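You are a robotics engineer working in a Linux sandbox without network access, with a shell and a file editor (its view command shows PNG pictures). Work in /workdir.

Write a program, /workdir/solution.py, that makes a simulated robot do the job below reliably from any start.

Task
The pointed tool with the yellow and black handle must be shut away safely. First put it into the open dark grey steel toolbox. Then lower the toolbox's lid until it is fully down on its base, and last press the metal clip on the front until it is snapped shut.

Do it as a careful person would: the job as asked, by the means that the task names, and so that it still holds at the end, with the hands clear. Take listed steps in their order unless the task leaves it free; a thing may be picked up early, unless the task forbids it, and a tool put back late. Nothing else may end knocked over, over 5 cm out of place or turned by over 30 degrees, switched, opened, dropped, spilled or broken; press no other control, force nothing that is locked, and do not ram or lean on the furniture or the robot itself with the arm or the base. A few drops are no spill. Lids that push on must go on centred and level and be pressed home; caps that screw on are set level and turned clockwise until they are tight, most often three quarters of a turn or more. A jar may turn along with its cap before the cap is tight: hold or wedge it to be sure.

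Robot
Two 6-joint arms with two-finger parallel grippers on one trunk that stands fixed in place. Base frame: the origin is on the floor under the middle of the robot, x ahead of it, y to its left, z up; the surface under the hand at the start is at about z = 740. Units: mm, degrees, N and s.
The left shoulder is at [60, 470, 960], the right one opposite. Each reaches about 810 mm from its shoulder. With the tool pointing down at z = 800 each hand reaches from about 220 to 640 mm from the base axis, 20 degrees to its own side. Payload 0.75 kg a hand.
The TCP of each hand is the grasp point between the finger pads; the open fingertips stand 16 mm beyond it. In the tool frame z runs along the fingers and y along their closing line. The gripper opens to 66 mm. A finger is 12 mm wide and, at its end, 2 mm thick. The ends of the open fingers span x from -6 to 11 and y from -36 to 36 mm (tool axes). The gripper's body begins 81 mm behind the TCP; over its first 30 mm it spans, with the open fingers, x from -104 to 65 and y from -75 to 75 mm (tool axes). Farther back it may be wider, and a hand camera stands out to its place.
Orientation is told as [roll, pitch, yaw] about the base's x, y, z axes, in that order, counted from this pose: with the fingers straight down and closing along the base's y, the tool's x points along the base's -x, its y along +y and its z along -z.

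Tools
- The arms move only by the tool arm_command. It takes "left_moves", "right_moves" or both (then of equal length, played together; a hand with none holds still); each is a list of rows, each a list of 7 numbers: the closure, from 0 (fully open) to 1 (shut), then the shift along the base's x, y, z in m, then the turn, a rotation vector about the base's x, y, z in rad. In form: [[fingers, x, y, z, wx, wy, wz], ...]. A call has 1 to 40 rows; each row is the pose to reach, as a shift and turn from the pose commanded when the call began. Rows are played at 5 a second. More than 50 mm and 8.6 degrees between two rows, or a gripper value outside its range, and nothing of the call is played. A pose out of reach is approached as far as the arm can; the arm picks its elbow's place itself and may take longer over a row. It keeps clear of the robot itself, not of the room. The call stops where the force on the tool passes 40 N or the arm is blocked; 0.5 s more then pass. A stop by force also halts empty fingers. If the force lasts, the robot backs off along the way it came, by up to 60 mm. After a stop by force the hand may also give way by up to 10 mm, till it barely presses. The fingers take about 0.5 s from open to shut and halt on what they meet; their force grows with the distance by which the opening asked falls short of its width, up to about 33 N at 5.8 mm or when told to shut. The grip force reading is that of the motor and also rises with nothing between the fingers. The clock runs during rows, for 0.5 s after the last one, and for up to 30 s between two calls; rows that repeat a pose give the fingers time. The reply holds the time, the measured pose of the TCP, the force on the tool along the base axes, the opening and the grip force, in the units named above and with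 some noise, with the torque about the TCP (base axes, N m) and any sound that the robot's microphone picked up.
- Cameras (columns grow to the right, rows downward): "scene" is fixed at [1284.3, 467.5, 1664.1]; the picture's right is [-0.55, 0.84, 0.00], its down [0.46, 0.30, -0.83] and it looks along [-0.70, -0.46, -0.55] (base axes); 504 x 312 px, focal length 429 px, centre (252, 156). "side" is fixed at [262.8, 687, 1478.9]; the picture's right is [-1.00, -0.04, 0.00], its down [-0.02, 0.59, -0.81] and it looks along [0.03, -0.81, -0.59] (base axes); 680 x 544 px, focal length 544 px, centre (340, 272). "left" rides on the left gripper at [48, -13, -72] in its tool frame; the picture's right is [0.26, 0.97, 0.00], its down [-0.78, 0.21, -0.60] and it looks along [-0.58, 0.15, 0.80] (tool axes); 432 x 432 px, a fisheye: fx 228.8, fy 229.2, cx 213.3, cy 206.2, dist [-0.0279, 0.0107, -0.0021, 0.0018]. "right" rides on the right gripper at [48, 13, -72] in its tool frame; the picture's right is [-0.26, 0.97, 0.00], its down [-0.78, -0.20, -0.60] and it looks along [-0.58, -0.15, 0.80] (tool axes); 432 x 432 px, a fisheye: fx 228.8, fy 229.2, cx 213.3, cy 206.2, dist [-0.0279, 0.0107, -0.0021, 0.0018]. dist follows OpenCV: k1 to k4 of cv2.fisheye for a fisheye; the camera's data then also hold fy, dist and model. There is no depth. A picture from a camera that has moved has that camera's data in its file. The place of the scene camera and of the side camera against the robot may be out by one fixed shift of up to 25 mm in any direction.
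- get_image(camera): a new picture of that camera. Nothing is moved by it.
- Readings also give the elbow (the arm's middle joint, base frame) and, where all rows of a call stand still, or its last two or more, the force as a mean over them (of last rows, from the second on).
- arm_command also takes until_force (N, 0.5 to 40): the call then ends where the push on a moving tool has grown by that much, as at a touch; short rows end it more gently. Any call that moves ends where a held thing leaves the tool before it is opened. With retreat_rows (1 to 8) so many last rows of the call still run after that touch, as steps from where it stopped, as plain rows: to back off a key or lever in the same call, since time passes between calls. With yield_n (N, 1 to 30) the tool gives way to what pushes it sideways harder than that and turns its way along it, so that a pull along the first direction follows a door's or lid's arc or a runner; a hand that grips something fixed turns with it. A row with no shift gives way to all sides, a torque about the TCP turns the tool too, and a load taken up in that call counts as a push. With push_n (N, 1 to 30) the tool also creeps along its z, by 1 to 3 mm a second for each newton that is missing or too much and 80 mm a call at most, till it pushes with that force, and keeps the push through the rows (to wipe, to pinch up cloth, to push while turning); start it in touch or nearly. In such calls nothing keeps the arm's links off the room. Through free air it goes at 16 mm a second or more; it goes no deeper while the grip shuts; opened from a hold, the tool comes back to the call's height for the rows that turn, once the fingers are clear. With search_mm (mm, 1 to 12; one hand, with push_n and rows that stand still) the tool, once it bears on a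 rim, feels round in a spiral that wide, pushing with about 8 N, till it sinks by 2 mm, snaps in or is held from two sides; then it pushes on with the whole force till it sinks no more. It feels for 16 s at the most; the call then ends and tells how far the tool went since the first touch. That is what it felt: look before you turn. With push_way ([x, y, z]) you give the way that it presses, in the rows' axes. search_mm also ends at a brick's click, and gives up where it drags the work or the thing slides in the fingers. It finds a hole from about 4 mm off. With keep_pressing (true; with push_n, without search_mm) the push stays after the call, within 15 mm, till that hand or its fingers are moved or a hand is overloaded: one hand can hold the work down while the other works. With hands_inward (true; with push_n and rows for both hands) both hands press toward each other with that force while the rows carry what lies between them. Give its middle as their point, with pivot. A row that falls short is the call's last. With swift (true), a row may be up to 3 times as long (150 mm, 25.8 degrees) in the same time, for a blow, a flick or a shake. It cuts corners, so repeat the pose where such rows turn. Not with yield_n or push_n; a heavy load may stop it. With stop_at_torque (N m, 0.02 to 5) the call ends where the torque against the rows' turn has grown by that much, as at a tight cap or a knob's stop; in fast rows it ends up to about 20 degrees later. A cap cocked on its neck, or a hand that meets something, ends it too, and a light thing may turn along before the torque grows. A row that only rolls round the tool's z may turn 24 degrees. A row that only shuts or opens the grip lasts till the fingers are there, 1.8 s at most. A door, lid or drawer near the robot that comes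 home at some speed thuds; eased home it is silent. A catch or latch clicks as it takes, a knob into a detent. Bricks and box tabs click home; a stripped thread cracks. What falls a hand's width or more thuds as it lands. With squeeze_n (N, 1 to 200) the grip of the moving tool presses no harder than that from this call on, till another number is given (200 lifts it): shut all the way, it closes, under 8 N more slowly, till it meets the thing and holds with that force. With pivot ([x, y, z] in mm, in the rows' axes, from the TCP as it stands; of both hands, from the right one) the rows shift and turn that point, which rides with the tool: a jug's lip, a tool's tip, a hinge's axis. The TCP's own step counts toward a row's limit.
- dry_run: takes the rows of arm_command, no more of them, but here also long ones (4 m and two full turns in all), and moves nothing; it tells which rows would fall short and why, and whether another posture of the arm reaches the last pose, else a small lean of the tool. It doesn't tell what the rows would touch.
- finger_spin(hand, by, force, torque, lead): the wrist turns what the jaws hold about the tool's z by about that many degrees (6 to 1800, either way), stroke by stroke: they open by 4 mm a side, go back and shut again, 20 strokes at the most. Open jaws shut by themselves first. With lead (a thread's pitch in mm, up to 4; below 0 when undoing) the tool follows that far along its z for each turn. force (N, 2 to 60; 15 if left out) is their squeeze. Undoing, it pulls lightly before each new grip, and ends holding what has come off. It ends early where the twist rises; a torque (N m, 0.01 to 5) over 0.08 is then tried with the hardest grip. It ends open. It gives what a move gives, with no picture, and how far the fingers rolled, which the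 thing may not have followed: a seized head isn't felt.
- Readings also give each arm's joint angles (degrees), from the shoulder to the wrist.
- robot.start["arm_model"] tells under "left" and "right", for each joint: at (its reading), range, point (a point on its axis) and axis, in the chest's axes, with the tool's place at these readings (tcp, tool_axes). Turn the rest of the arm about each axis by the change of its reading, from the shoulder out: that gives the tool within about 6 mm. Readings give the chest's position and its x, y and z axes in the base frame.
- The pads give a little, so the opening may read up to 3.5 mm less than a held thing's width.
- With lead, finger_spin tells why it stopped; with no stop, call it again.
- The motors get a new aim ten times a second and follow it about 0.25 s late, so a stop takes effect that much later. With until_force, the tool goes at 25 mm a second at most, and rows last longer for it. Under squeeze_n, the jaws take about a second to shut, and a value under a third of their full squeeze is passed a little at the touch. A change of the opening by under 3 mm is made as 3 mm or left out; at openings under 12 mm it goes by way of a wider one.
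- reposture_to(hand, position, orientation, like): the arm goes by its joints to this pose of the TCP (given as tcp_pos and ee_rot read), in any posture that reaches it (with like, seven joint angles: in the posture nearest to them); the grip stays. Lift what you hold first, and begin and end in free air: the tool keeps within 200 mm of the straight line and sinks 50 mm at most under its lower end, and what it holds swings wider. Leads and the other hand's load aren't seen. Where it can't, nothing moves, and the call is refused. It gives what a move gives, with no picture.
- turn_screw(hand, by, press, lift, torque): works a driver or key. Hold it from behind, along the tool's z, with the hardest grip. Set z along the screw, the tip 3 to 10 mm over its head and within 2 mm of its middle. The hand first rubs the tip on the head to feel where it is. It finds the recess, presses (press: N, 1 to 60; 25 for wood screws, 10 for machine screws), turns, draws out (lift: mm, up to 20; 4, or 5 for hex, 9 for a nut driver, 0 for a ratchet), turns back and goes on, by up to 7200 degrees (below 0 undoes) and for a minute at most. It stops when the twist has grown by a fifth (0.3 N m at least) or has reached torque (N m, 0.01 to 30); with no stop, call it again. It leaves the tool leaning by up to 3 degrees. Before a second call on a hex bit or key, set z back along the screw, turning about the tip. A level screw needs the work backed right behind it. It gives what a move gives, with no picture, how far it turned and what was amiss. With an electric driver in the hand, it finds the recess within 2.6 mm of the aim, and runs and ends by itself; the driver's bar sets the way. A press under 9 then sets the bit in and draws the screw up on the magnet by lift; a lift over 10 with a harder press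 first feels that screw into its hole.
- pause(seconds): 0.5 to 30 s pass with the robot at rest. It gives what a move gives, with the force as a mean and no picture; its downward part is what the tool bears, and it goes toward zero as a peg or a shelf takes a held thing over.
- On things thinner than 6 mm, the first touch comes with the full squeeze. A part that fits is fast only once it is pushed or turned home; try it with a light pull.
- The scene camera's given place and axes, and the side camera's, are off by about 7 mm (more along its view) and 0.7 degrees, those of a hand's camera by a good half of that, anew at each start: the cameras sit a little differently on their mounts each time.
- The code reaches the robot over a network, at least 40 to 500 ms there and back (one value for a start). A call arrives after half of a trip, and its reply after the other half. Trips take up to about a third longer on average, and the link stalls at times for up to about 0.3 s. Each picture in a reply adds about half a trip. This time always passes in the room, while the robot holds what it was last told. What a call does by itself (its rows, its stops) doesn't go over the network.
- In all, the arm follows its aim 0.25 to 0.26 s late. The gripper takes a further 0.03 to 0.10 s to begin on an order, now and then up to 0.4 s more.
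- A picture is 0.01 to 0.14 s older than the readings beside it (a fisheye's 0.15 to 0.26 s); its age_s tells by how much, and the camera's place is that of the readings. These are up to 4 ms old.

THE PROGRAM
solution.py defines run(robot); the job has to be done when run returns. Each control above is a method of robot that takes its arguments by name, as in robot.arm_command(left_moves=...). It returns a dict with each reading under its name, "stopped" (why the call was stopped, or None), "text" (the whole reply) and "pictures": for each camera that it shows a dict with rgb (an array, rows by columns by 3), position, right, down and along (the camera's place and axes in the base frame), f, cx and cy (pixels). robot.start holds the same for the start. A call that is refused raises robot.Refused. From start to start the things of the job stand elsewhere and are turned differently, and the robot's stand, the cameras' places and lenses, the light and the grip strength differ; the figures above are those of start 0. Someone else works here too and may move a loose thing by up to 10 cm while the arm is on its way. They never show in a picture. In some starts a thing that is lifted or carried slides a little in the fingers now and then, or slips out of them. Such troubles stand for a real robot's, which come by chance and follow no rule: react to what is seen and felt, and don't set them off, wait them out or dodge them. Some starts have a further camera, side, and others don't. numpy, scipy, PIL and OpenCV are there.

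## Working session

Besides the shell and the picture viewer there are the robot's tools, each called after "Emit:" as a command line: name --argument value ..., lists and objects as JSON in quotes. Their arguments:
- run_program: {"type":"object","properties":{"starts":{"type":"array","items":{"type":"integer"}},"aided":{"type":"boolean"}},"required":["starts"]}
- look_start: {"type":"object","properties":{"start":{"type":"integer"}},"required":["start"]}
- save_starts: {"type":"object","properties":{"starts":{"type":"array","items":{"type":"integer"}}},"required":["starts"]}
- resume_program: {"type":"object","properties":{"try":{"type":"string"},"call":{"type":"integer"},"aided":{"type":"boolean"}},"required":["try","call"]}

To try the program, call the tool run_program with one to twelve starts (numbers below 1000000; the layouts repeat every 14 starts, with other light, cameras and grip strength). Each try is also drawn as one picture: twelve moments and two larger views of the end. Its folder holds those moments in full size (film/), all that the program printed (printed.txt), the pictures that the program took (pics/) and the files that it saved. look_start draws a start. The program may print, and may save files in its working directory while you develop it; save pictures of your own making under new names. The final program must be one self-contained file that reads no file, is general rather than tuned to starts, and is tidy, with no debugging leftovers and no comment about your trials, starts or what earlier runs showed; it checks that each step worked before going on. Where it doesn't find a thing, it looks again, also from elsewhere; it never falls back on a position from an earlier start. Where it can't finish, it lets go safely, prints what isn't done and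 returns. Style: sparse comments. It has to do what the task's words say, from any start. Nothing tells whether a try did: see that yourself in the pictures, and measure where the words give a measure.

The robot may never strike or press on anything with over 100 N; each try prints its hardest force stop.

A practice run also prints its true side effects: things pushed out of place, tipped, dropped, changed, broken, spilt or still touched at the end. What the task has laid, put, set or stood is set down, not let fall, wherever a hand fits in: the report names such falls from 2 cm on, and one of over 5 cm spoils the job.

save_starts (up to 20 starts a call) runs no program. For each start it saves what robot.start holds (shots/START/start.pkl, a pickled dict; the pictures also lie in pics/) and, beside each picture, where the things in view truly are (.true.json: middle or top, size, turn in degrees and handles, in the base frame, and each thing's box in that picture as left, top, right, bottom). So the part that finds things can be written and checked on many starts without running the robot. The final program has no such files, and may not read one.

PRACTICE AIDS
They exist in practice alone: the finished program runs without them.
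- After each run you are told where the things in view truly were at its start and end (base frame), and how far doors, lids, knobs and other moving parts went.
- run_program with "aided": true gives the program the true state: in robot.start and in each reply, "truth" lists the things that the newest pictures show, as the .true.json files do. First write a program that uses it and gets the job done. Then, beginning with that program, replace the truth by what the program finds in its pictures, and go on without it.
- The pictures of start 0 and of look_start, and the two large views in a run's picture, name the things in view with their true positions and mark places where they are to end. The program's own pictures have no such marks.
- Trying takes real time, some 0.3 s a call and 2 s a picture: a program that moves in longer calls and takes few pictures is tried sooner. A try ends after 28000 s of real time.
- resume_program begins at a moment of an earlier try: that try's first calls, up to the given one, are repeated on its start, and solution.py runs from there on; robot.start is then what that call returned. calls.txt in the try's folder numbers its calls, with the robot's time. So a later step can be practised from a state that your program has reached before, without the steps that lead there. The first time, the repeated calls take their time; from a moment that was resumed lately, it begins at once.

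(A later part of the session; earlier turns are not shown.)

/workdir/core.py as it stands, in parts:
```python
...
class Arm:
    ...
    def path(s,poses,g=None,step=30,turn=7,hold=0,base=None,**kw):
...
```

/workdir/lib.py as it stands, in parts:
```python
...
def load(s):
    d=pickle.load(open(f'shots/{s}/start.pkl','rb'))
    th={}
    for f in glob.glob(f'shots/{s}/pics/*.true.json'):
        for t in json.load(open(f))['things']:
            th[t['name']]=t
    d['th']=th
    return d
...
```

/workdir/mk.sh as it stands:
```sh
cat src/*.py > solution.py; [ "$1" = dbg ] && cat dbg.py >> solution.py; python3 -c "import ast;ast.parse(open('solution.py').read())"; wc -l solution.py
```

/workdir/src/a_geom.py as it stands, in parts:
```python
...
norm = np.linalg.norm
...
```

View /workdir/chk/f033_a.png

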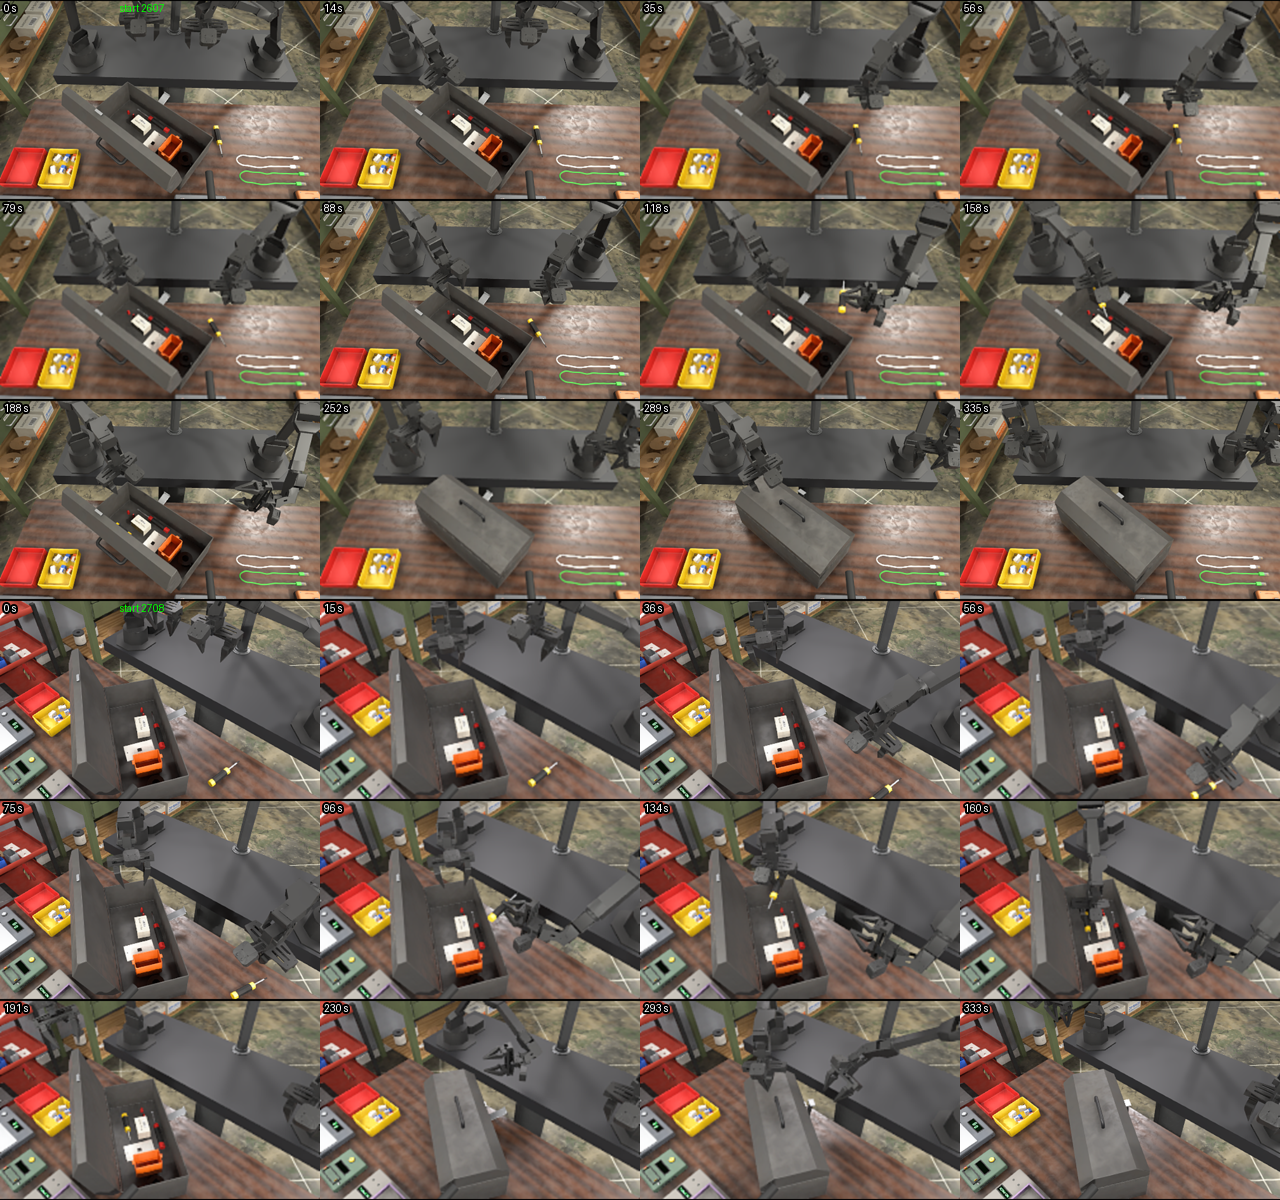

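View /workdir/chk/f033_b.png

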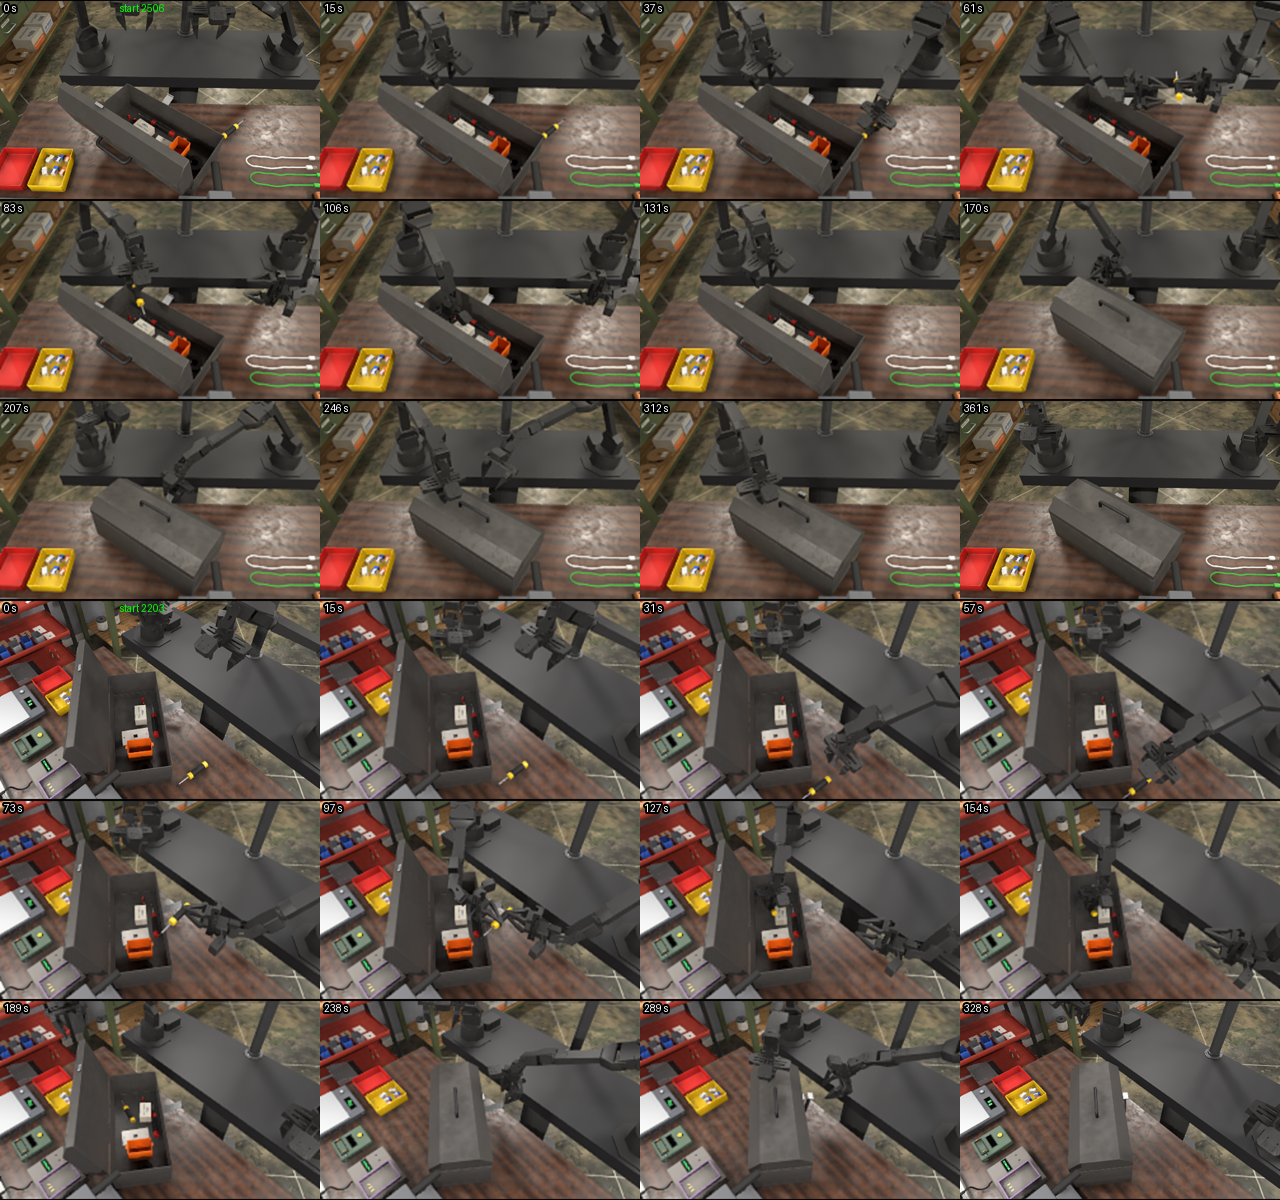

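```bash
cd /workdir && python3 - <<'E'
import glob, json, os, re
import numpy as np
from PIL import Image, ImageDraw
starts=[1012,1013,2001,2102,2203,2304,2405,2506,2607,2708,2809,2910]
out=Image.new("RGB",(4*320,3*320))
for i,s in enumerate(starts):
    fs=sorted(glob.glob(f"runs/033_start{s}/pics/*_right.png"))
    js=[json.load(open(f[:-3]+"json")) for f in fs]
    info=[(f,np.array(j["position"]),np.array(j["along"])) for f,j in zip(fs,js)]
    ref=info[2]
    same=[x for x in info[3:] if np.linalg.norm(x[1]-ref[1])<35 and x[2]@ref[2]>0.98]
    f=same[-1][0]
    im=Image.open(f).convert("RGB").crop((56,20,376,340))
    im=Image.fromarray((255*(np.asarray(im)/255.)**0.7).astype(np.uint8))
    ImageDraw.Draw(im).text((4,4),f"{s} {os.path.basename(f)}",fill=(0,255,0))
    out.paste(im,(320*(i%4),320*(i//4)))
out.save("chk/in033.png")
for s in starts:
    print(s," ".join(os.path.basename(f)[:5] for f in sorted(glob.glob(f"runs/033_start{s}/pics/*.png"))[4:]))
E
```

```text
1012 001_s 002_s 003_l 005_r 008_s 009_r 010_s 012_l 016_l 019_l 022_l 025_l 029_l 033_r 036_r 038_r 044_r 049_s 050_r 051_r 069_s 070_r 074_s 075_r 077_r 096_r 098_s 099_r 111_s 112_r 114_s 115_r 132_s 133_l 144_l
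1013 001_s 002_s 003_l 005_r 008_s 009_r 010_s 013_l 016_l 019_l 021_l 026_l 030_l 034_r 037_r 039_r 044_r 050_s 051_r 053_r 070_s 071_r 076_s 077_r 079_r 102_r 105_s 106_l 119_s 120_l 122_s 123_r 133_s 134_l 150_l
2001 001_s 002_s 003_l 005_r 008_s 009_r 010_s 012_l 017_l 023_s 024_r 025_s 029_l 032_l 035_l 037_l 041_l 045_l 049_r 053_r 055_r 060_r 064_s 065_r 066_r 086_s 087_r 092_s 093_r 096_r 118_r 122_s 123_r 137_s 138_r 140_s 141_r 150_s 151_l 163_l
2102 001_s 002_s 003_l 005_r 008_s 009_r 010_s 012_l 016_l 019_l 022_l 025_l 029_l 033_r 035_r 038_r 043_r 047_s 048_r 049_r 068_s 069_r 075_s 076_r 081_r 105_r 109_s 110_r 121_s 122_r 124_s 125_r 136_s 137_l 154_l
2203 001_s 002_s 003_l 005_r 008_s 009_r 010_s 013_l 018_l 023_s 024_r 025_s 028_l 033_l 035_l 037_l 041_l 046_l 050_r 052_r 055_r 057_r 062_r 066_s 067_r 068_r 080_s 081_r 082_r 097_s 098_r 102_s 103_r 105_r 127_r 129_s 130_l 143_s 144_l 147_s 148_r 158_s 159_l 175_l
2304 001_s 002_s 003_l 005_r 008_s 009_r 010_s 013_l 015_l 017_l 020_l 023_l 026_l 030_r 032_r 035_r 040_r 044_s 045_r 046_r 063_s 064_r 069_s 070_r 073_r 100_r 102_s 103_l 118_s 119_l 121_s 122_r 132_s 133_l 148_l
2405 001_s 002_s 003_l 005_r 008_s 009_r 010_s 013_l 016_l 022_s 023_r 024_s 026_l 033_l 037_l 039_l 043_l 046_l 050_r 054_r 056_r 061_r 065_s 066_r 067_r 088_s 090_r 095_s 096_r 098_r 122_r 125_s 126_l 139_s 140_l 142_s 143_r 154_s 156_l 169_l
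2506 001_s 002_s 003_l 005_r 008_s 009_r 010_s 012_l 016_l 020_l 022_l 026_l 030_l 034_r 036_r 039_r 044_r 049_s 050_r 052_r 073_s 074_r 078_s 079_r 083_r 105_r 108_s 109_l 121_s 122_l 124_s 125_r 137_s 138_l 146_s 147_r 157_s 158_r 162_s 163_r 174_s 175_l 188_l
2607 001_s 002_s 003_l 005_r 008_s 009_r 010_s 012_l 015_l 018_l 021_l 030_s 031_r 034_s 035_r 036_s 040_l 043_l 047_l 049_l 059_s 060_r 064_s 065_r 066_s 070_l 072_l 075_l 077_l 079_l 083_l 087_l 092_r 096_r 099_r 104_r 108_s 109_r 110_r 126_s 127_r 132_s 133_r 137_r 162_r 164_s 165_r 175_s 176_r 179_s 180_r 190_s 191_l 204_l
2708 001_s 002_s 003_l 005_r 008_s 009_r 010_s 012_l 015_l 020_s 021_r 022_s 024_l 029_l 033_l 035_l 044_s 045_r 048_s 049_r 050_s 052_l 055_l 057_l 059_l 063_l 067_l 071_r 075_r 077_r 082_r 087_s 088_r 089_r 111_s 112_r 117_s 118_r 122_r 144_r 147_s 148_l 160_s 161_l 164_s 165_r 175_s 176_l 194_l
2809 001_s 002_s 003_l 005_r 008_s 009_r 010_s 012_l 015_l 018_l 020_l 024_l 029_l 033_r 035_r 039_r 045_r 049_s 050_r 052_r 073_s 074_r 078_s 079_r 083_r 106_r 109_s 110_r 123_s 124_r 127_s 128_r 141_s 142_l 153_l
2910 001_s 002_s 003_l 005_r 008_s 009_r 010_s 012_l 016_l 019_l 022_l 025_l 029_l 033_r 037_r 039_r 044_r 048_s 049_r 050_r 069_s 070_r 076_s 077_r 080_r 102_r 106_s 107_r 119_s 120_r 123_s 124_r 138_s 139_l 151_l
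```

View /workdir/chk/in033.png

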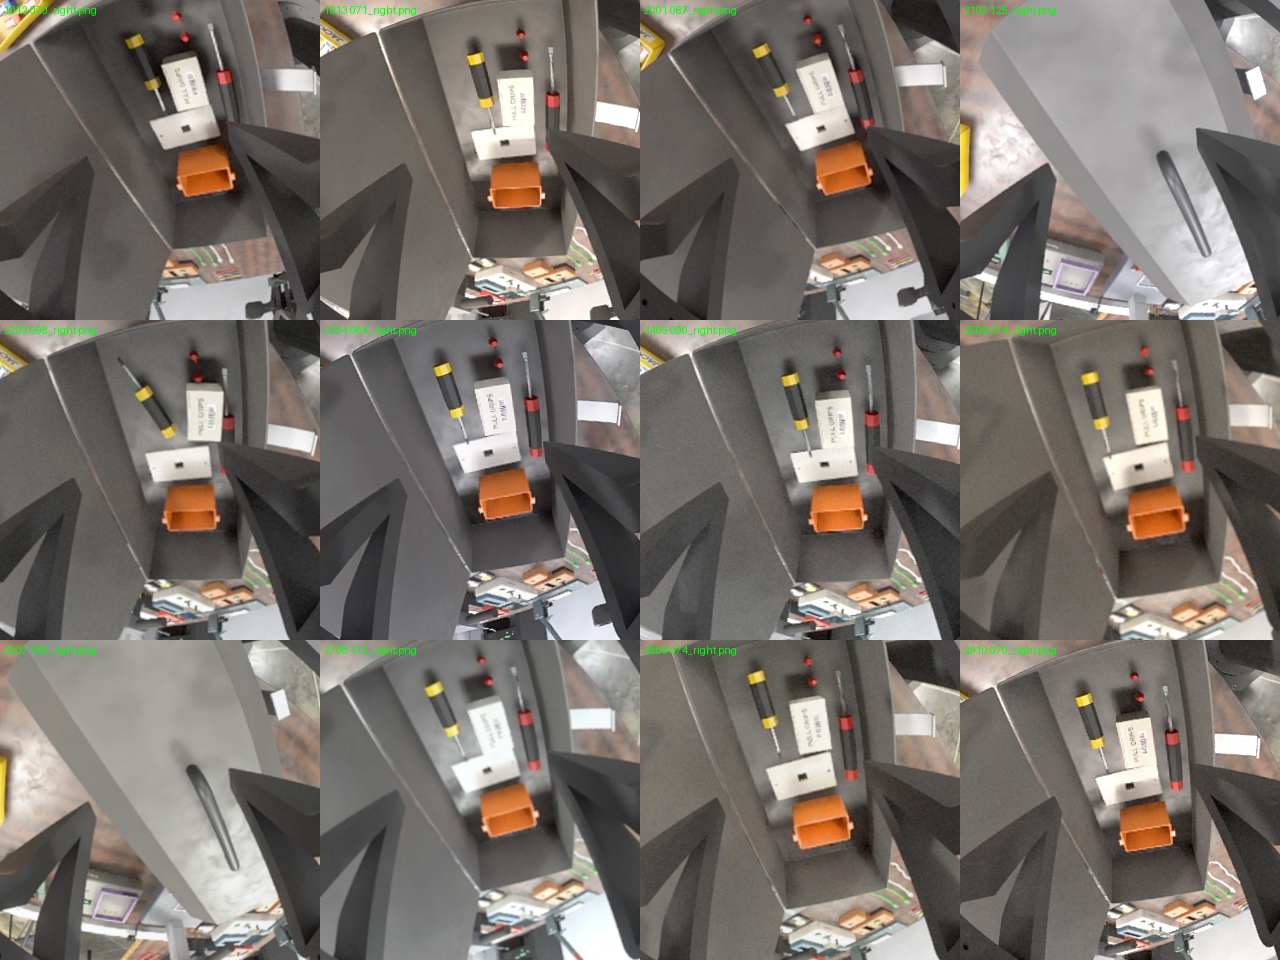

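```bash
cd /workdir && python3 - <<'E'
import glob, json, os
import numpy as np
from PIL import Image, ImageDraw
items=[(2102,"069_right"),(2607,"127_right"),(2203,"009_right"),(2203,"062_right"),
       (2203,"067_right"),(2203,"081_right"),(2203,"082_right"),(2203,"098_right"),
       (2607,"021_left"),(2607,"049_left"),(2607,"077_left"),(2607,"083_left"),
       (2708,"035_left"),(2708,"052_left"),(2506,"138_left"),(2506,"175_left")]
out=Image.new("RGB",(4*330,4*330))
for i,(s,n) in enumerate(items):
    im=Image.open(f"runs/033_start{s}/pics/{n}.png").convert("RGB").crop((51,20,381,350))
    im=Image.fromarray((255*(np.asarray(im)/255.)**0.7).astype(np.uint8))
    ImageDraw.Draw(im).text((4,4),f"{s} {n}",fill=(0,255,0))
    out.paste(im,(330*(i%4),330*(i//4)))
out.save("chk/det033.png")
E
sed -n 14,75p runs/033_start2607/calls.txt | awk '{printf "%s:%s:%s  ",$1,$2,substr($4,1,1)}'; echo; echo; sed -n 55,90p runs/033_start2203/calls.txt | awk '{printf "%s:%s:%s  ",$1,$2,substr($4,1,1)}'; echo; echo; sed -n 105,160p runs/033_start2506/calls.txt | awk '{printf "%s:%s:%s  ",$1,$2,substr($4,1,1)}'
```

```text
14:26.4:a  15:26.4:g  16:28.4:a  17:28.5:g  18:30.7:a  19:32.8:a  20:35.0:a  21:37.0:a  22:41.2:a  23:42.4:a  24:42.5:g  25:43.6:g  26:48.4:a  27:48.5:g  28:49.7:g  29:50.3:g  30:55.0:a  31:56.2:a  32:56.3:g  33:58.7:a  34:59.9:a  35:59.9:g  36:61.7:a  37:62.9:a  38:63.0:g  39:64.8:a  40:64.9:g  41:67.1:a  42:69.8:a  43:72.0:a  44:73.8:a  45:78.0:a  46:79.2:a  47:79.3:g  48:80.4:g  49:85.1:a  50:86.3:a  51:86.4:g  52:87.6:g  53:88.2:g  54:96.3:a  55:97.5:a  56:97.6:g  57:100.2:a  58:100.2:g  59:102.1:a  60:102.2:g  61:104.0:a  62:104.1:g  63:105.5:a  64:105.6:g  65:107.7:a  66:110.1:a  67:110.2:g  68:117.7:a  69:118.9:a  70:119.0:g  71:128.0:a  72:130.6:a  73:131.8:a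  74:131.9:g  75:134.1:a  

55:120.5:a  56:123.0:a  57:124.9:a  58:127.2:a  59:129.4:a  60:131.7:a  61:137.8:a  62:139.1:a  63:139.3:g  64:140.8:g  65:141.4:g  66:146.3:a  67:148.9:a  68:150.4:a  69:152.3:a  70:154.4:a  71:155.8:a  72:157.1:a  73:159.4:a  74:160.9:a  75:163.7:a  76:168.0:a  77:168.2:g  78:169.7:g  79:177.3:a  80:181.7:a  81:181.9:g  82:183.5:g  83:186.3:a  84:186.6:g  85:188.6:a  86:189.9:a  87:192.7:a  88:194.2:a  89:197.6:a  90:200.7:a  

105:243.2:a  106:244.6:a  107:246.1:a  108:250.7:a  109:251.0:g  110:252.6:g  111:255.3:a  112:256.7:a  113:259.0:a  114:263.5:a  115:268.0:a  116:269.4:a  117:269.7:g  118:271.2:g  119:273.8:a  120:275.8:a  121:280.5:a  122:284.1:a  123:286.3:a  124:288.3:a  125:292.9:a  126:294.3:a  127:294.6:g  128:296.2:g  129:301.2:a  130:302.7:a  131:303.0:g  132:304.5:g  133:307.1:a  134:308.7:a  135:310.6:a  136:312.2:a  137:313.6:a  138:315.1:a  139:316.5:a  140:318.0:a  141:322.6:a  142:322.9:g  143:324.4:g  144:327.0:a  145:329.3:a  146:330.8:a  147:332.2:a  148:333.6:a  149:335.0:a  150:336.4:a  151:337.8:a  152:340.0:a  153:341.7:a  154:344.7:a  155:345.1:g  156:347.9:a  157:349.4:a  158:351.4:a  159:355.9:a  160:360.4:a  
```

View /workdir/chk/det033.png

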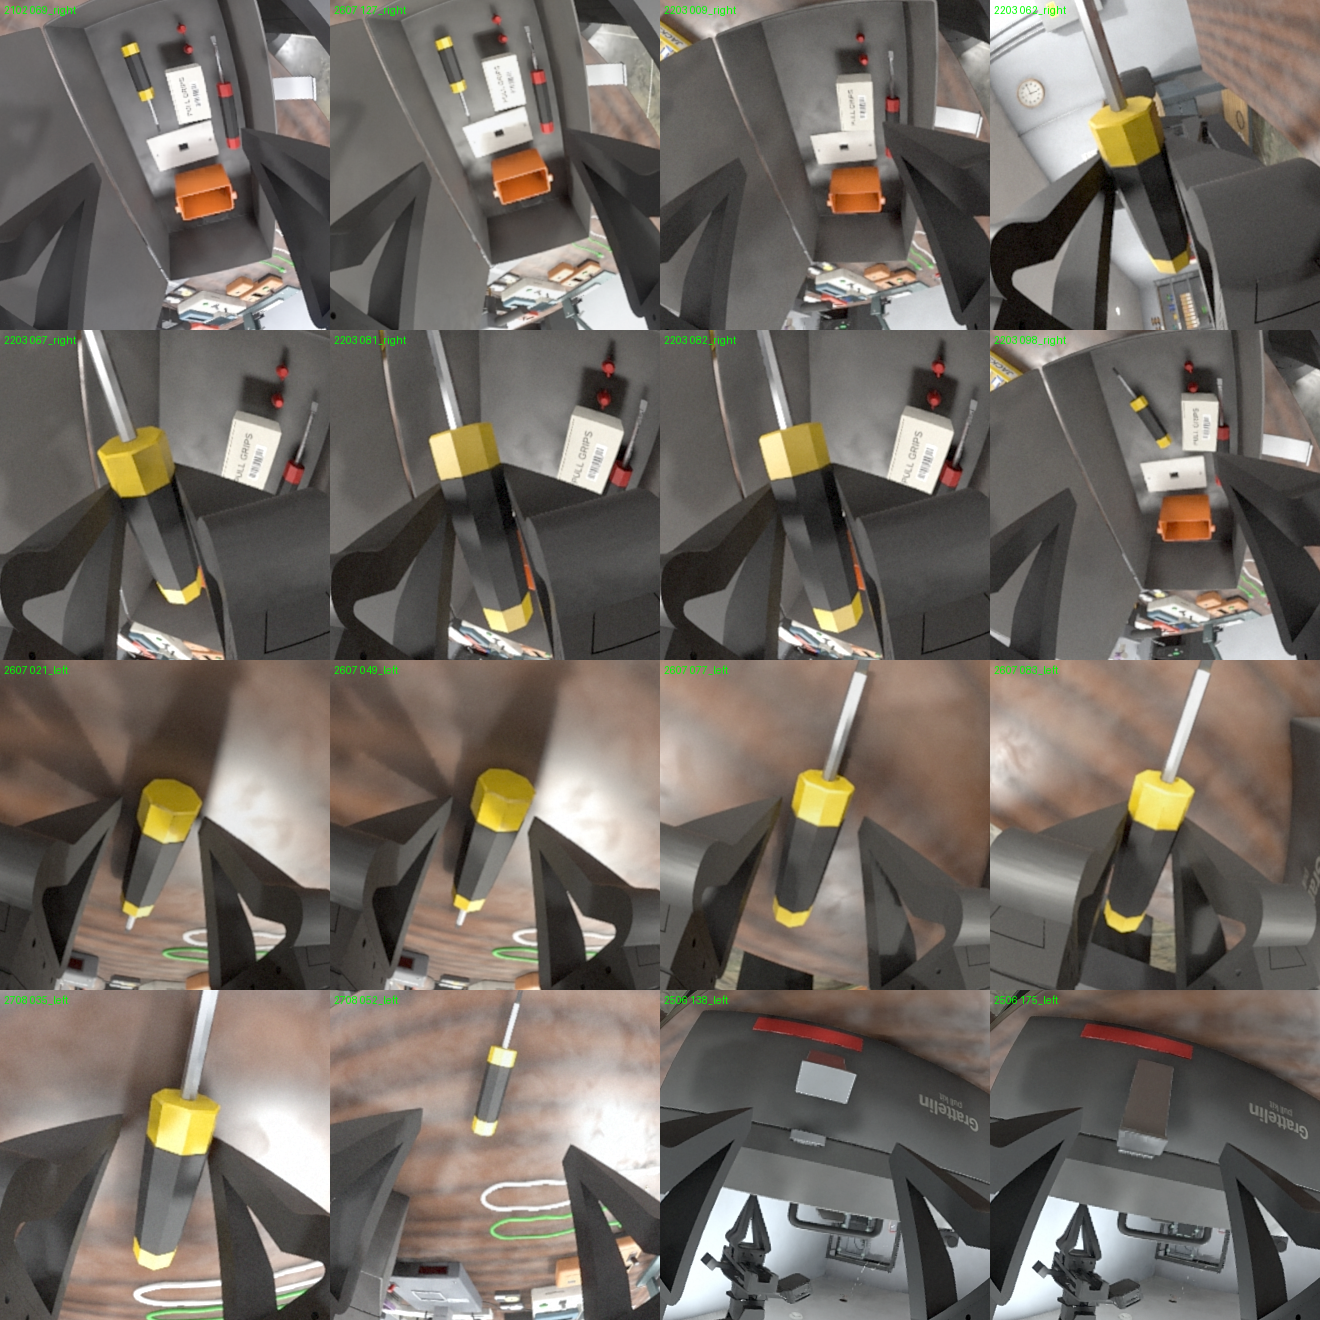

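```bash
cd /workdir && cat dbg.py sm.sh lg.sh && sh mk.sh dbg
```

```text
# ---- development shim
import time as _time
np.set_printoptions(suppress=True, linewidth=200, precision=1)
_LOG = open('log.txt', 'w')
def log(*a):
    print(*a, file=_LOG, flush=True)
_T = {}; _REC = []
class _Spy:
    def __init__(s, r): s.r = r; s.start = r.start; s.Refused = r.Refused; s.n = 0; s.t = 0
    def __getattr__(s, k):
        f = getattr(s.r, k)
        def g(**kw):
            r = f(**kw); s.n += 1; _REC.append((s.n, k, kw, {a: b for a, b in r.items() if a not in ('pictures', 'truth')})); s.t = r.get('time_s', s.t)
            tr = r.get('truth') or []
            for t in (tr if isinstance(tr, list) else tr['things']): _T[t['name']] = t
            if r['stopped']: log('   STOP', s.n, r['stopped'][:130])
            for l in r['text'].splitlines():
                if l.startswith('heard'): log('   HEARD', s.n, l)
            return r
        return g
def _wrap(cls, name, after):
    f = getattr(cls, name)
    def g(*a, **k):
        r = f(*a, **k); after(r, *a, **k); return r
    setattr(cls, name, g)
def _mv(r, s, *poses, **k):
    e = (s.p - poses[-1][0]) if poses else np.zeros(3)
    log(f' {s.robot.n} {s.name[0]} t{s.robot.t:.0f} p{s.p.round()} err{(e @ s.box.R).round()} gap{s.gap:.0f} F{(s.force @ s.box.R).round()} oF{(s.other.force @ s.box.R).round()} st{s.stretch(s.pose):.0f} q{np.degrees(s.q).round()}')
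_wrap(Arm, 'move', _mv)
_refit = refit_box
_S = []
def refit_box(view, box, doubt):
    r = _refit(view, box, doubt); _S.append((int(box.lid), round(float(r[2]), 2))); return r
def _sb(r, s, *a, **k):
    log(f'  BOX {s.robot.n} {s.name} {s.box.origin.round()} yaw {np.degrees(s.box.yaw):.1f} tilt {np.degrees(rotvec(s.tilt))} {_S} mount {s.mount} {s.mount_score:.2f}'); _S.clear()
    v = r[0]; im = (255 * (cv2.resize(v.rgb, None, fx=2, fy=2) / 255.) ** .7).astype(np.uint8)
    P = shown_edges(v, s.box, s.p, np.zeros(6), 5)[0]
    for u in (v.pixels(P) + .5) * 2 - .5: cv2.circle(im, (int(round(u[0])), int(round(u[1]))), 1, (0, 255, 0), -1)
    cv2.putText(im, f'{s.robot.n} {s.name}', (5, 30), 0, 1, (0, 255, 0), 2)
    cv2.imwrite(f'fit_{s.robot.n:03d}_{s.name}.jpg', im[:, :, ::-1])
    import pickle; pickle.dump((v.rgb, v.eye, v.axes, v.f, v.centre, v.bend, v.hand, s.box.origin, s.box.yaw, s.box.lid, s.box.latch), open(f'fit_{s.robot.n:03d}_{s.name}.pkl', 'wb'))
_wrap(Arm, 'sight_box', _sb)
_ft = find_tool
def find_tool(view, prior):
    r = _ft(view, prior)
    log('  TOOL', None if r is None else f'{r[0].round()} {(100 * r[1]).round()} {r[2]:.1f} {0 if view.hand is None else (r[0] - view.hand[0]) @ view.hand[1]}')
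    return r
for _n in ('pick', 'hand_over', 'put_down', 'stow_tool', 'lower_lid', 'hold_lid', 'swing_clip', 'snap_clip', 'tool_is_in'):
    _wrap(Job, _n, lambda r, *a, _n=_n, **k: log('==', _n, r))
def _fi(s, *a):
    log('!!!! FAILED', a); Exception.__init__(s, *a)
Failed.__init__ = _fi
_la = latch_angle
def latch_angle(view, box):
    r = _la(view, box); log('  LATCH', r); return r
_sr = search_box
def search_box(view, *a):
    r = _sr(view, *a); log('  SEARCH', round(float(r[0]), 2), r[1].origin, round(float(np.degrees(r[1].yaw)), 1)); return r
_fb = fit_box
def fit_box(view, box, pivot, sigma, samples):
    r = _fb(view, box, pivot, sigma, samples)
    return r
_wrap(Arm, 'check_hold', lambda r, s: log('  HELD', s.name, s.tool[0], (100 * s.tool[1]).round()))
def _pp(r, s, **k):
    log('  PLACE', r[0], 'z', r[1][:, 2] * 100, 'x', r[1][:, 0] * 100)
    cv2.imwrite('room.png', cv2.resize(np.clip(s.room * 8, 0, 255).astype(np.uint8), None, fx=6, fy=6, interpolation=0))
_wrap(Job, 'plan_place', _pp)
_run = run
def run(robot):
    t = _time.process_time()
    try: _run(_Spy(robot))
    except Exception:
        import traceback; log(traceback.format_exc()); print(traceback.format_exc()[-300:])
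    log('cpu', _time.process_time() - t)
    import pickle; pickle.dump(({a: b for a, b in robot.start.items() if a not in ('pictures', 'truth')}, _REC), open('rec.pkl', 'wb'))
_lid = lid_angle
def lid_angle(view, box):
    r = _lid(view, box)
    log('  LID', r, [round(float(view.match(*shown_edges(view, box.with_lid(a), box.origin, np.zeros(6), 8), 1)), 2) for a in (0, 6, 12, 30, 50, 60, 70, 80, 90, 105, r)]); return r
# sm.sh runprefix : stops, failures, sounds
for d in runs/$1_start*; do echo "-- $d"; grep "STOP\|FAILED\|HEARD\|Error" $d/log.txt | sed 's/stopped in row//; s/the force on the tool passed its limit at//; s/(the readings.*//; s/; the comm.*//' | cut -c1-100 | tr '\n' ';' | sed 's/  */ /g'; echo; done
# lg.sh run [from-pattern] [to-pattern]
sed 's/np.float64//g; s/array//g; s/\. / /g; s/\.\]/]/g; s/\[ */[/g; s/  */ /g; s/ mount.*//' runs/$1/log.txt | sed -n "/${2:-.}/,/${3:-^cpu}/p" | cut -c1-150
1447 solution.py
```

Emit:
run_program --starts '[2607,2506,2203,2708]'

```text
start 2607: the program ran to its end; ended at 261 s after 133 calls; force stops 0; side effects: none; picture: runs/034_start2607/film.png
truly, at the start (base frame, mm): punch-down tool middle [467.0, 195.0, 752.0], turned 4.0 degrees; steel toolbox middle [461.0, -104.0, 807.0], turned -127.0 degrees; steel toolbox lid middle [588.0, -200.0, 970.0], turned to 105.0 degrees (shut 0.0, open 105.0); toolbox latch middle [299.0, -63.0, 809.0], turned to 70.0 degrees (shut 0.0, open 70.0); wire nut middle [348.0, -194.0, 755.0], turned -126.0 degrees; wire nut middle [328.0, -221.0, 755.0], turned -121.0 degrees; pull grip box middle [402.0, -154.0, 764.0], turned -129.0 degrees; screwdriver middle [368.0, -105.0, 756.0], turned -128.0 degrees; outlet box middle [523.0, -23.0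, 778.0], turned -127.0 degrees
truly, at the end (base frame, mm): punch-down tool middle [417.0, -249.0, 756.0], turned -118.0 degrees; steel toolbox middle [453.0, -102.0, 807.0], turned -129.0 degrees; steel toolbox lid middle [453.0, -102.0, 904.0], turned to -0.0 degrees (shut 0.0, open 105.0); toolbox latch middle [322.0, -80.0, 846.0], turned to 0.0 degrees (shut 0.0, open 70.0); wire nut middle [316.0, -215.0, 755.0], turned -123.0 degrees; pull grip box middle [386.0, -149.0, 764.0], turned -135.0 degrees; keystone jack middle [566.0, -420.0, 755.0], turned -98.0 degrees; white test lead middle [551.0, 374.0, 743.0]; keystone jack middle [567.0, -451.0, 755.0], turned -107.0 degrees; white lead second plug middle [532.0, 523.0, 746.0], turned 0.0 degrees; keystone jack middle [571.0, -487.0, 755.0], turned -114.0 degrees; white lead first plug middle [572.0, 498.0, 746.0], turned 0.0 degrees; keystone jack middle [618.0, -422.0, 755.0], turned -108.0 degrees; keystone jack middle [616.0, -455.0, 755.0], turned -97.0 degrees; jacks bin middle [615.0, -460.0, 762.0], turned -90.0 degrees
truly, parts that move: steel toolbox lid turns from 0 (shut) to 105 (open) degrees: 105 at the start, -0 to 105 on the way, -0 at the end; toolbox latch turns from 0 (shut) to 70 (open) degrees: 70 at the start, -0 to 70 on the way, 0 at the end; insert press power switch turns from -24 (shut) to 24 (open) degrees: -24 at the start, -24 to -24 on the way, -24 at the end; insert press handle slides from 0 (shut) to 62 (open) mm: -0 at the start, -0 to -0 on the way, -0 at the end

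start 2506: the program ran to its end; ended at 296 s after 132 calls; force stops 0; side effects: none; picture: runs/034_start2506/film.png
truly, at the start (base frame, mm): punch-down tool middle [398.0, 190.0, 752.0], turned 131.0 degrees; steel toolbox middle [483.0, -140.0, 807.0], turned -125.0 degrees; steel toolbox lid middle [613.0, -231.0, 970.0], turned to 105.0 degrees (shut 0.0, open 105.0); toolbox latch middle [319.0, -105.0, 809.0], turned to 70.0 degrees (shut 0.0, open 70.0); wire nut middle [354.0, -262.0, 755.0], turned -119.0 degrees; wire nut middle [373.0, -234.0, 755.0], turned -124.0 degrees; pull grip box middle [426.0, -192.0, 764.0], turned -127.0 degrees; screwdriver middle [390.0, -144.0, 756.0], turned -126.0 degrees; outlet box middle [542.0, -56.0, 778.0], turned -125.0 degrees
truly, at the end (base frame, mm): steel toolbox middle [483.0, -140.0, 807.0], turned -125.0 degrees; steel toolbox lid middle [483.0, -140.0, 904.0], turned to -0.0 degrees (shut 0.0, open 105.0); toolbox latch middle [351.0, -127.0, 846.0], turned to 0.0 degrees (shut 0.0, open 70.0); white lead second plug middle [532.0, 473.0, 746.0], turned 0.0 degrees; keystone jack middle [566.0, -470.0, 755.0], turned -98.0 degrees; white test lead middle [551.0, 324.0, 743.0]; keystone jack middle [567.0, -501.0, 755.0], turned -107.0 degrees; white lead first plug middle [572.0, 448.0, 746.0], turned 0.0 degrees; keystone jack middle [571.0, -537.0, 755.0], turned -114.0 degrees; keystone jack middle [618.0, -472.0, 755.0], turned -108.0 degrees; green lead second plug middle [602.0, 473.0, 746.0], turned 0.0 degrees
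truly, parts that move: steel toolbox lid turns from 0 (shut) to 105 (open) degrees: 105 at the start, -0 to 105 on the way, -0 at the end; toolbox latch turns from 0 (shut) to 70 (open) degrees: 70 at the start, -0 to 70 on the way, 0 at the end; white lead second plug latch tab turns from 0 (shut) to 7 (open) degrees: -0 at the start, -0 to -0 on the way, -0 at the end; white lead first plug latch tab turns from 0 (shut) to 7 (open) degrees: -0 at the start, -0 to -0 on the way, -0 at the end; insert press power switch turns from -24 (shut) to 24 (open) degrees: -24 at the start, -24 to -24 on the way, -24 at the end; insert press handle slides from 0 (shut) to 62 (open) mm: -0 at the start, -0 to -0 on the way, -0 at the end; cell tester test button slides from 0 (shut) to 3 (open) mm: -0 at the start, -0 to -0 on the way, -0 at the end

start 2203: the program ran to its end; ended at 277 s after 127 calls; force stops 0; side effects: none; picture: runs/034_start2203/film.png
truly, at the start (base frame, mm): punch-down tool middle [460.0, 194.0, 752.0], turned -7.0 degrees; steel toolbox middle [483.0, -90.0, 807.0], turned -125.0 degrees; steel toolbox lid middle [613.0, -181.0, 970.0], turned to 105.0 degrees (shut 0.0, open 105.0); toolbox latch middle [319.0, -55.0, 809.0], turned to 70.0 degrees (shut 0.0, open 70.0); wire nut middle [354.0, -212.0, 755.0], turned -119.0 degrees; wire nut middle [373.0, -184.0, 755.0], turned -124.0 degrees; pull grip box middle [426.0, -142.0, 764.0], turned -127.0 degrees; screwdriver middle [390.0, -94.0, 756.0], turned -126.0 degrees; wall plate middle [506.0, -82.0, 747.0], turned -123.0 degrees
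truly, at the end (base frame, mm): steel toolbox middle [477.0, -89.0, 807.0], turned -126.0 degrees; steel toolbox lid middle [477.0, -89.0, 904.0], turned to -0.0 degrees (shut 0.0, open 105.0); toolbox latch middle [345.0, -73.0, 846.0], turned to 0.0 degrees (shut 0.0, open 70.0); keystone jack middle [566.0, -420.0, 755.0], turned -98.0 degrees; white test lead middle [551.0, 374.0, 743.0]; keystone jack middle [567.0, -451.0, 755.0], turned -107.0 degrees; white lead second plug middle [532.0, 523.0, 746.0], turned 0.0 degrees; keystone jack middle [571.0, -487.0, 755.0], turned -114.0 degrees; white lead first plug middle [572.0, 498.0, 746.0], turned 0.0 degrees; keystone jack middle [618.0, -422.0, 755.0], turned -108.0 degrees; keystone jack middle [616.0, -455.0, 755.0], turned -97.0 degrees; jacks bin middle [615.0, -460.0, 762.0], turned -90.0 degrees; keystone jack middle [620.0, -491.0, 755.0], turned -65.0 degrees
truly, parts that move: steel toolbox lid turns from 0 (shut) to 105 (open) degrees: 105 at the start, -0 to 105 on the way, -0 at the end; toolbox latch turns from 0 (shut) to 70 (open) degrees: 70 at the start, -0 to 70 on the way, 0 at the end; insert press power switch turns from -24 (shut) to 24 (open) degrees: -24 at the start, -24 to -24 on the way, -24 at the end; insert press handle slides from 0 (shut) to 62 (open) mm: -0 at the start, -0 to -0 on the way, -0 at the end; cell tester test button slides from 0 (shut) to 3 (open) mm: -0 at the start, -0 to -0 on the way, -0 at the end

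start 2708: the program ran to its end; ended at 117 s after 53 calls; force stops 0; side effects: tool is still touched; picture: runs/034_start2708/film.png
truly, at the start (base frame, mm): punch-down tool middle [379.0, 269.0, 752.0], turned 167.0 degrees; steel toolbox middle [483.0, -40.0, 807.0], turned -125.0 degrees; steel toolbox lid middle [613.0, -131.0, 970.0], turned to 105.0 degrees (shut 0.0, open 105.0); toolbox latch middle [319.0, -5.0, 809.0], turned to 70.0 degrees (shut 0.0, open 70.0); wire nut middle [354.0, -162.0, 755.0], turned -119.0 degrees; wire nut middle [373.0, -134.0, 755.0], turned -124.0 degrees; pull grip box middle [426.0, -92.0, 764.0], turned -127.0 degrees; screwdriver middle [390.0, -44.0, 756.0], turned -126.0 degrees; outlet box middle [542.0, 44.0, 778.0], turned -125.0 degrees
truly, at the end (base frame, mm): punch-down tool middle [424.0, -55.0, 1074.0], turned 56.0 degrees; steel toolbox middle [483.0, -40.0, 807.0], turned -125.0 degrees; steel toolbox lid middle [613.0, -131.0, 970.0], turned to 105.0 degrees (shut 0.0, open 105.0); toolbox latch middle [319.0, -5.0, 809.0], turned to 70.0 degrees (shut 0.0, open 70.0); pull grip box middle [426.0, -92.0, 764.0], turned -127.0 degrees; wire nut middle [373.0, -134.0, 755.0], turned -124.0 degrees; screwdriver middle [390.0, -44.0, 756.0], turned -126.0 degrees; wire nut middle [354.0, -162.0, 755.0], turned -119.0 degrees; wall plate middle [506.0, -32.0, 747.0], turned -123.0 degrees; outlet box middle [542.0, 44.0, 778.0], turned -125.0 degrees; white test lead middle [551.0, 424.0, 743.0]; cable tie roll middle [573.0, 110.0, 753.0], turned -126.0 degrees; green test lead middle [621.0, 424.0, 743.0]
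truly, parts that move: steel toolbox lid turns from 0 (shut) to 105 (open) degrees: 105 at the start, 105 to 105 on the way, 105 at the end; toolbox latch turns from 0 (shut) to 70 (open) degrees: 70 at the start, 70 to 70 on the way, 70 at the end; insert press power switch turns from -24 (shut) to 24 (open) degrees: -24 at the start, -24 to -24 on the way, -24 at the end; insert press handle slides from 0 (shut) to 62 (open) mm: -0 at the start, -0 to -0 on the way, -0 at the end
Not done: put the tool into the toolbox, lower the lid, press the clip shut (the right arm finds no free way)
```

```bash
cd /workdir && sh lg.sh 034_start2708 | cut -c1-170 | head -150
```

```text
 SEARCH 0.38 [489.2 -42.7 752 ] -34.7
 SEARCH 0.48 [490.7 -50.2 741 ] -34.8
 BOX 3 left [488 -44 735] yaw -34.8 tilt [-1.6 0.1 -1.2] [(105, 0.47)]
 BOX 4 right [485 -30 730] yaw -34.8 tilt [2 3.3 -0.6] [(105, 0.53)]
 5 r t14 p[387 -169 1019] err[0 -1 3] gap66 F[1 7 7] oF[-3 2 -3] st485 q[42 10 85 1 75 -13]
 SEARCH 0.47 [489.5 -49.1 742.6] -35.0
 BOX 7 right [489 -38 741] yaw -34.8 tilt [3.2 1.4 -2.4] [(105, 0.54)]
 TOOL None
== tool_is_in False
 TOOL [405 263 754] [-97 24 3] 0.8 0
 9 l t21 p[384 264 897] err[-2 -1 6] gap66 F[2 -2 6] oF[0 2 3] st408 q[33 12 106 -0 62 20]
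 BOX 10 left [485 -40 737] yaw -34.8 tilt [-0.4 -0.4 -0.6] [(105, 0.52)]
 TOOL [404 261 757] [-96 27 -2] 11.7 [-18.5 0.7 139.8]
 11 l t24 p[386 267 814] err[-0 1 0] gap53 F[3 -0 6] oF[-0 2 3] st390 q[32 22 111 -0 48 17]
 TOOL [403 262 755] [-97 23 -2] 10.7 [-17.4 -0.9 59 ]
 13 l t26 p[384 267 776] err[-1 0 0] gap53 F[1 0 6] oF[-0 1 2] st385 q[32 27 112 0 42 19]
 TOOL [408 263 750] [-97 24 -3] 4.8 [-24.2 1.6 25.7]
 15 l t29 p[385 268 756] err[-4 -2 -1] gap40 F[-14 -3 8] oF[-0 0 1] st387 q[32 30 112 -0 40 19]
 TOOL [408 263 751] [-97 23 -3] 3.7 [-23.2 0.2 4.6]
 17 l t31 p[386 271 756] err[0 0 0] gap21 F[-10 1 10] oF[-1 1 1] st386 q[32 30 112 -0 40 20]
 18 l t33 p[385 271 839] err[-3 -0 -17] gap21 F[0 -0 -10] oF[-0 -1 1] st398 q[32 19 109 -0 55 19]
 TOOL None
 HELD left [-22.3 -0 4.2] [100 0 4]
== pick None
 20 l t38 p[395 85 1002] err[7 -2 17] gap21 F[1 2 4] oF[0 -0 -0] st384 q[29 23 112 112 70 -49]
 21 l t39 p[388 88 984] err[-0 -3 -1] gap21 F[2 -1 5] oF[-0 0 1] st383 q[29 25 113 110 73 -51]
 TOOL [412 83 983] [-100 -2 1] 5.0 [-23.6 -0.1 4.5]
 HELD left [-23.6 -0 4.5] [100 -0 6]
 24 r t51 p[427 -46 983] err[-2 -4 -1] gap66 F[-5 -15 4] oF[-2 -2 4] st438 q[31 32 99 109 68 136]
 TOOL [396 94 964] [-99 -7 -9] 5.3 [-25.4 17.2 141.2]
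 26 r t53 p[418 38 965] err[1 1 -1] gap66 F[-4 -19 4] oF[-3 -1 3] st484 q[40 41 85 112 61 134]
 TOOL [397 98 969] [-99 -12 -10] 5.5 [-17 -6.1 60.4]
 28 r t56 p[414 93 968] err[-0 0 -3] gap66 F[-4 -20 3] oF[-3 -0 4] st524 q[44 48 72 110 57 139]
 29 r t57 p[413 93 968] err[-2 -0 -2] gap66 F[-4 -19 3] oF[-2 -1 4] st525 q[44 48 71 109 57 140]
 TOOL [399 99 972] [-99 -12 -12] 6.8 [-13.5 -4.5 7 ]
 31 r t59 p[413 94 970] err[0 0 0] gap21 F[-3 -15 4] oF[-3 0 3] st526 q[44 48 71 109 58 140]
 32 l t62 p[388 89 981] err[0 0 0] gap66 F[-2 -1 2] oF[-3 -13 4] st382 q[28 26 113 110 73 -51]
 33 l t65 p[398 197 973] err[5 2 -8] gap66 F[13 3 -9] oF[-2 -10 3] st354 q[12 23 120 98 84 -52]
 TOOL [400 99 970] [-99 -12 -11] 6.6 [-13.2 -1.3 6.1]
 HELD right [-13.2 -0 6.1] [-100 0 0]
== hand_over None
 PLACE [30 -140 25.9] z [27.6 0.3 -96.1] x [0.1 -100 -0.3]
 36 r t78 p[445 -113 958] err[4 52 31] gap21 F[3 26 10] oF[6 2 -7] st604 q[48 66 2 -18 127 -12]
!!!! FAILED ('the right arm finds no free way',)
 37 l t80 p[400 279 975] err[-0 1 1] gap66 F[10 5 -9] oF[4 25 11] st348 q[-1 22 121 87 93 -52]
 38 r t82 p[432 -101 990] err[1 -21 -42] gap21 F[2 15 -2] oF[10 5 -8] st604 q[52 62 2 -23 127 -18]
 PLACE [30 -140 25.9] z [27.6 0.3 -96.1] x [0.1 -100 -0.3]
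!!!! FAILED ('the right arm finds no free way',)
 39 l t86 p[398 357 982] err[-3 -4 8] gap66 F[-6 -9 4] oF[2 17 -1] st358 q[-14 22 119 77 101 -52]
 40 r t88 p[408 -89 1058] err[-3 -23 -8] gap21 F[2 23 2] oF[-5 -8 4] st604 q[55 55 2 -24 126 -18]
 PLACE [30 -140 25.9] z [27.6 0.3 -96.1] x [0.1 -100 -0.3]
!!!! FAILED ('the right arm finds no free way',)
 41 l t91 p[404 437 983] err[2 1 1] gap66 F[-5 -11 4] oF[1 23 4] st390 q[-25 26 111 69 109 -51]
 42 r t92 p[403 -86 1078] err[21 -9 -56] gap21 F[0 -11 -15] oF[-4 -11 3] st605 q[56 51 5 -24 125 -17]
 PLACE [30 -140 25.9] z [27.6 0.3 -96.1] x [0.1 -100 -0.3]
!!!! FAILED ('the right arm finds no free way',)
 43 l t96 p[407 516 981] err[0 -2 -1] gap66 F[-3 -13 3] oF[-0 -11 -15] st432 q[-35 32 100 64 117 -49]
 44 r t97 p[402 -87 1078] err[26 -6 -75] gap21 F[1 -12 -14] oF[-3 -12 4] st605 q[56 51 6 -24 125 -17]
 PLACE [30 -140 25.9] z [27.6 0.3 -96.1] x [0.1 -100 -0.3]
!!!! FAILED ('the right arm finds no free way',)
 45 l t101 p[412 596 979] err[2 1 -1] gap66 F[-2 -16 3] oF[-1 -12 -15] st486 q[-42 41 85 61 126 -44]
 46 r t102 p[401 -87 1080] err[26 -5 -74] gap21 F[1 -9 -14] oF[-2 -15 4] st605 q[56 50 7 -24 124 -17]
 PLACE [30 -140 25.9] z [27.6 0.3 -96.1] x [0.1 -100 -0.3]
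!!!! FAILED ('the right arm finds no free way',)
 47 l t104 p[412 599 978] err[41 -66 1] gap66 F[-3 -15 4] oF[-0 -9 -14] st486 q[-42 41 84 61 126 -44]
 48 r t105 p[399 -87 1081] err[26 -6 -74] gap21 F[1 7 -3] oF[-1 -11 4] st605 q[56 50 7 -24 125 -17]
 PLACE [30 -140 25.9] z [27.6 0.3 -96.1] x [0.1 -100 -0.3]
!!!! FAILED ('the right arm finds no free way',)
 49 l t107 p[412 602 978] err[42 -65 1] gap66 F[-2 -15 4] oF[1 7 -3] st488 q[-43 41 84 61 126 -44]
 50 r t108 p[398 -88 1084] err[27 -5 -73] gap21 F[-0 -4 -10] oF[-2 -14 4] st605 q[56 49 9 -24 124 -16]
 PLACE [30 -140 25.9] z [27.6 0.3 -96.1] x [0.1 -100 -0.3]
!!!! FAILED ('the right arm finds no free way',)
 51 l t111 p[412 604 977] err[43 -65 1] gap66 F[-1 -15 4] oF[0 -2 -10] st489 q[-43 41 84 61 126 -44]
 52 r t112 p[398 -87 1085] err[27 -5 -75] gap21 F[1 -2 -9] oF[-2 -15 4] st606 q[56 49 9 -24 124 -16]
 53 l t117 p[308 402 1053] err[-2 1 -7] gap66 F[3 2 -6] oF[0 3 -8] st395 q[16 -18 110 -0 90 15]
!!!! FAILED ('the right arm finds no free way',)
cpu 26.79985317
```

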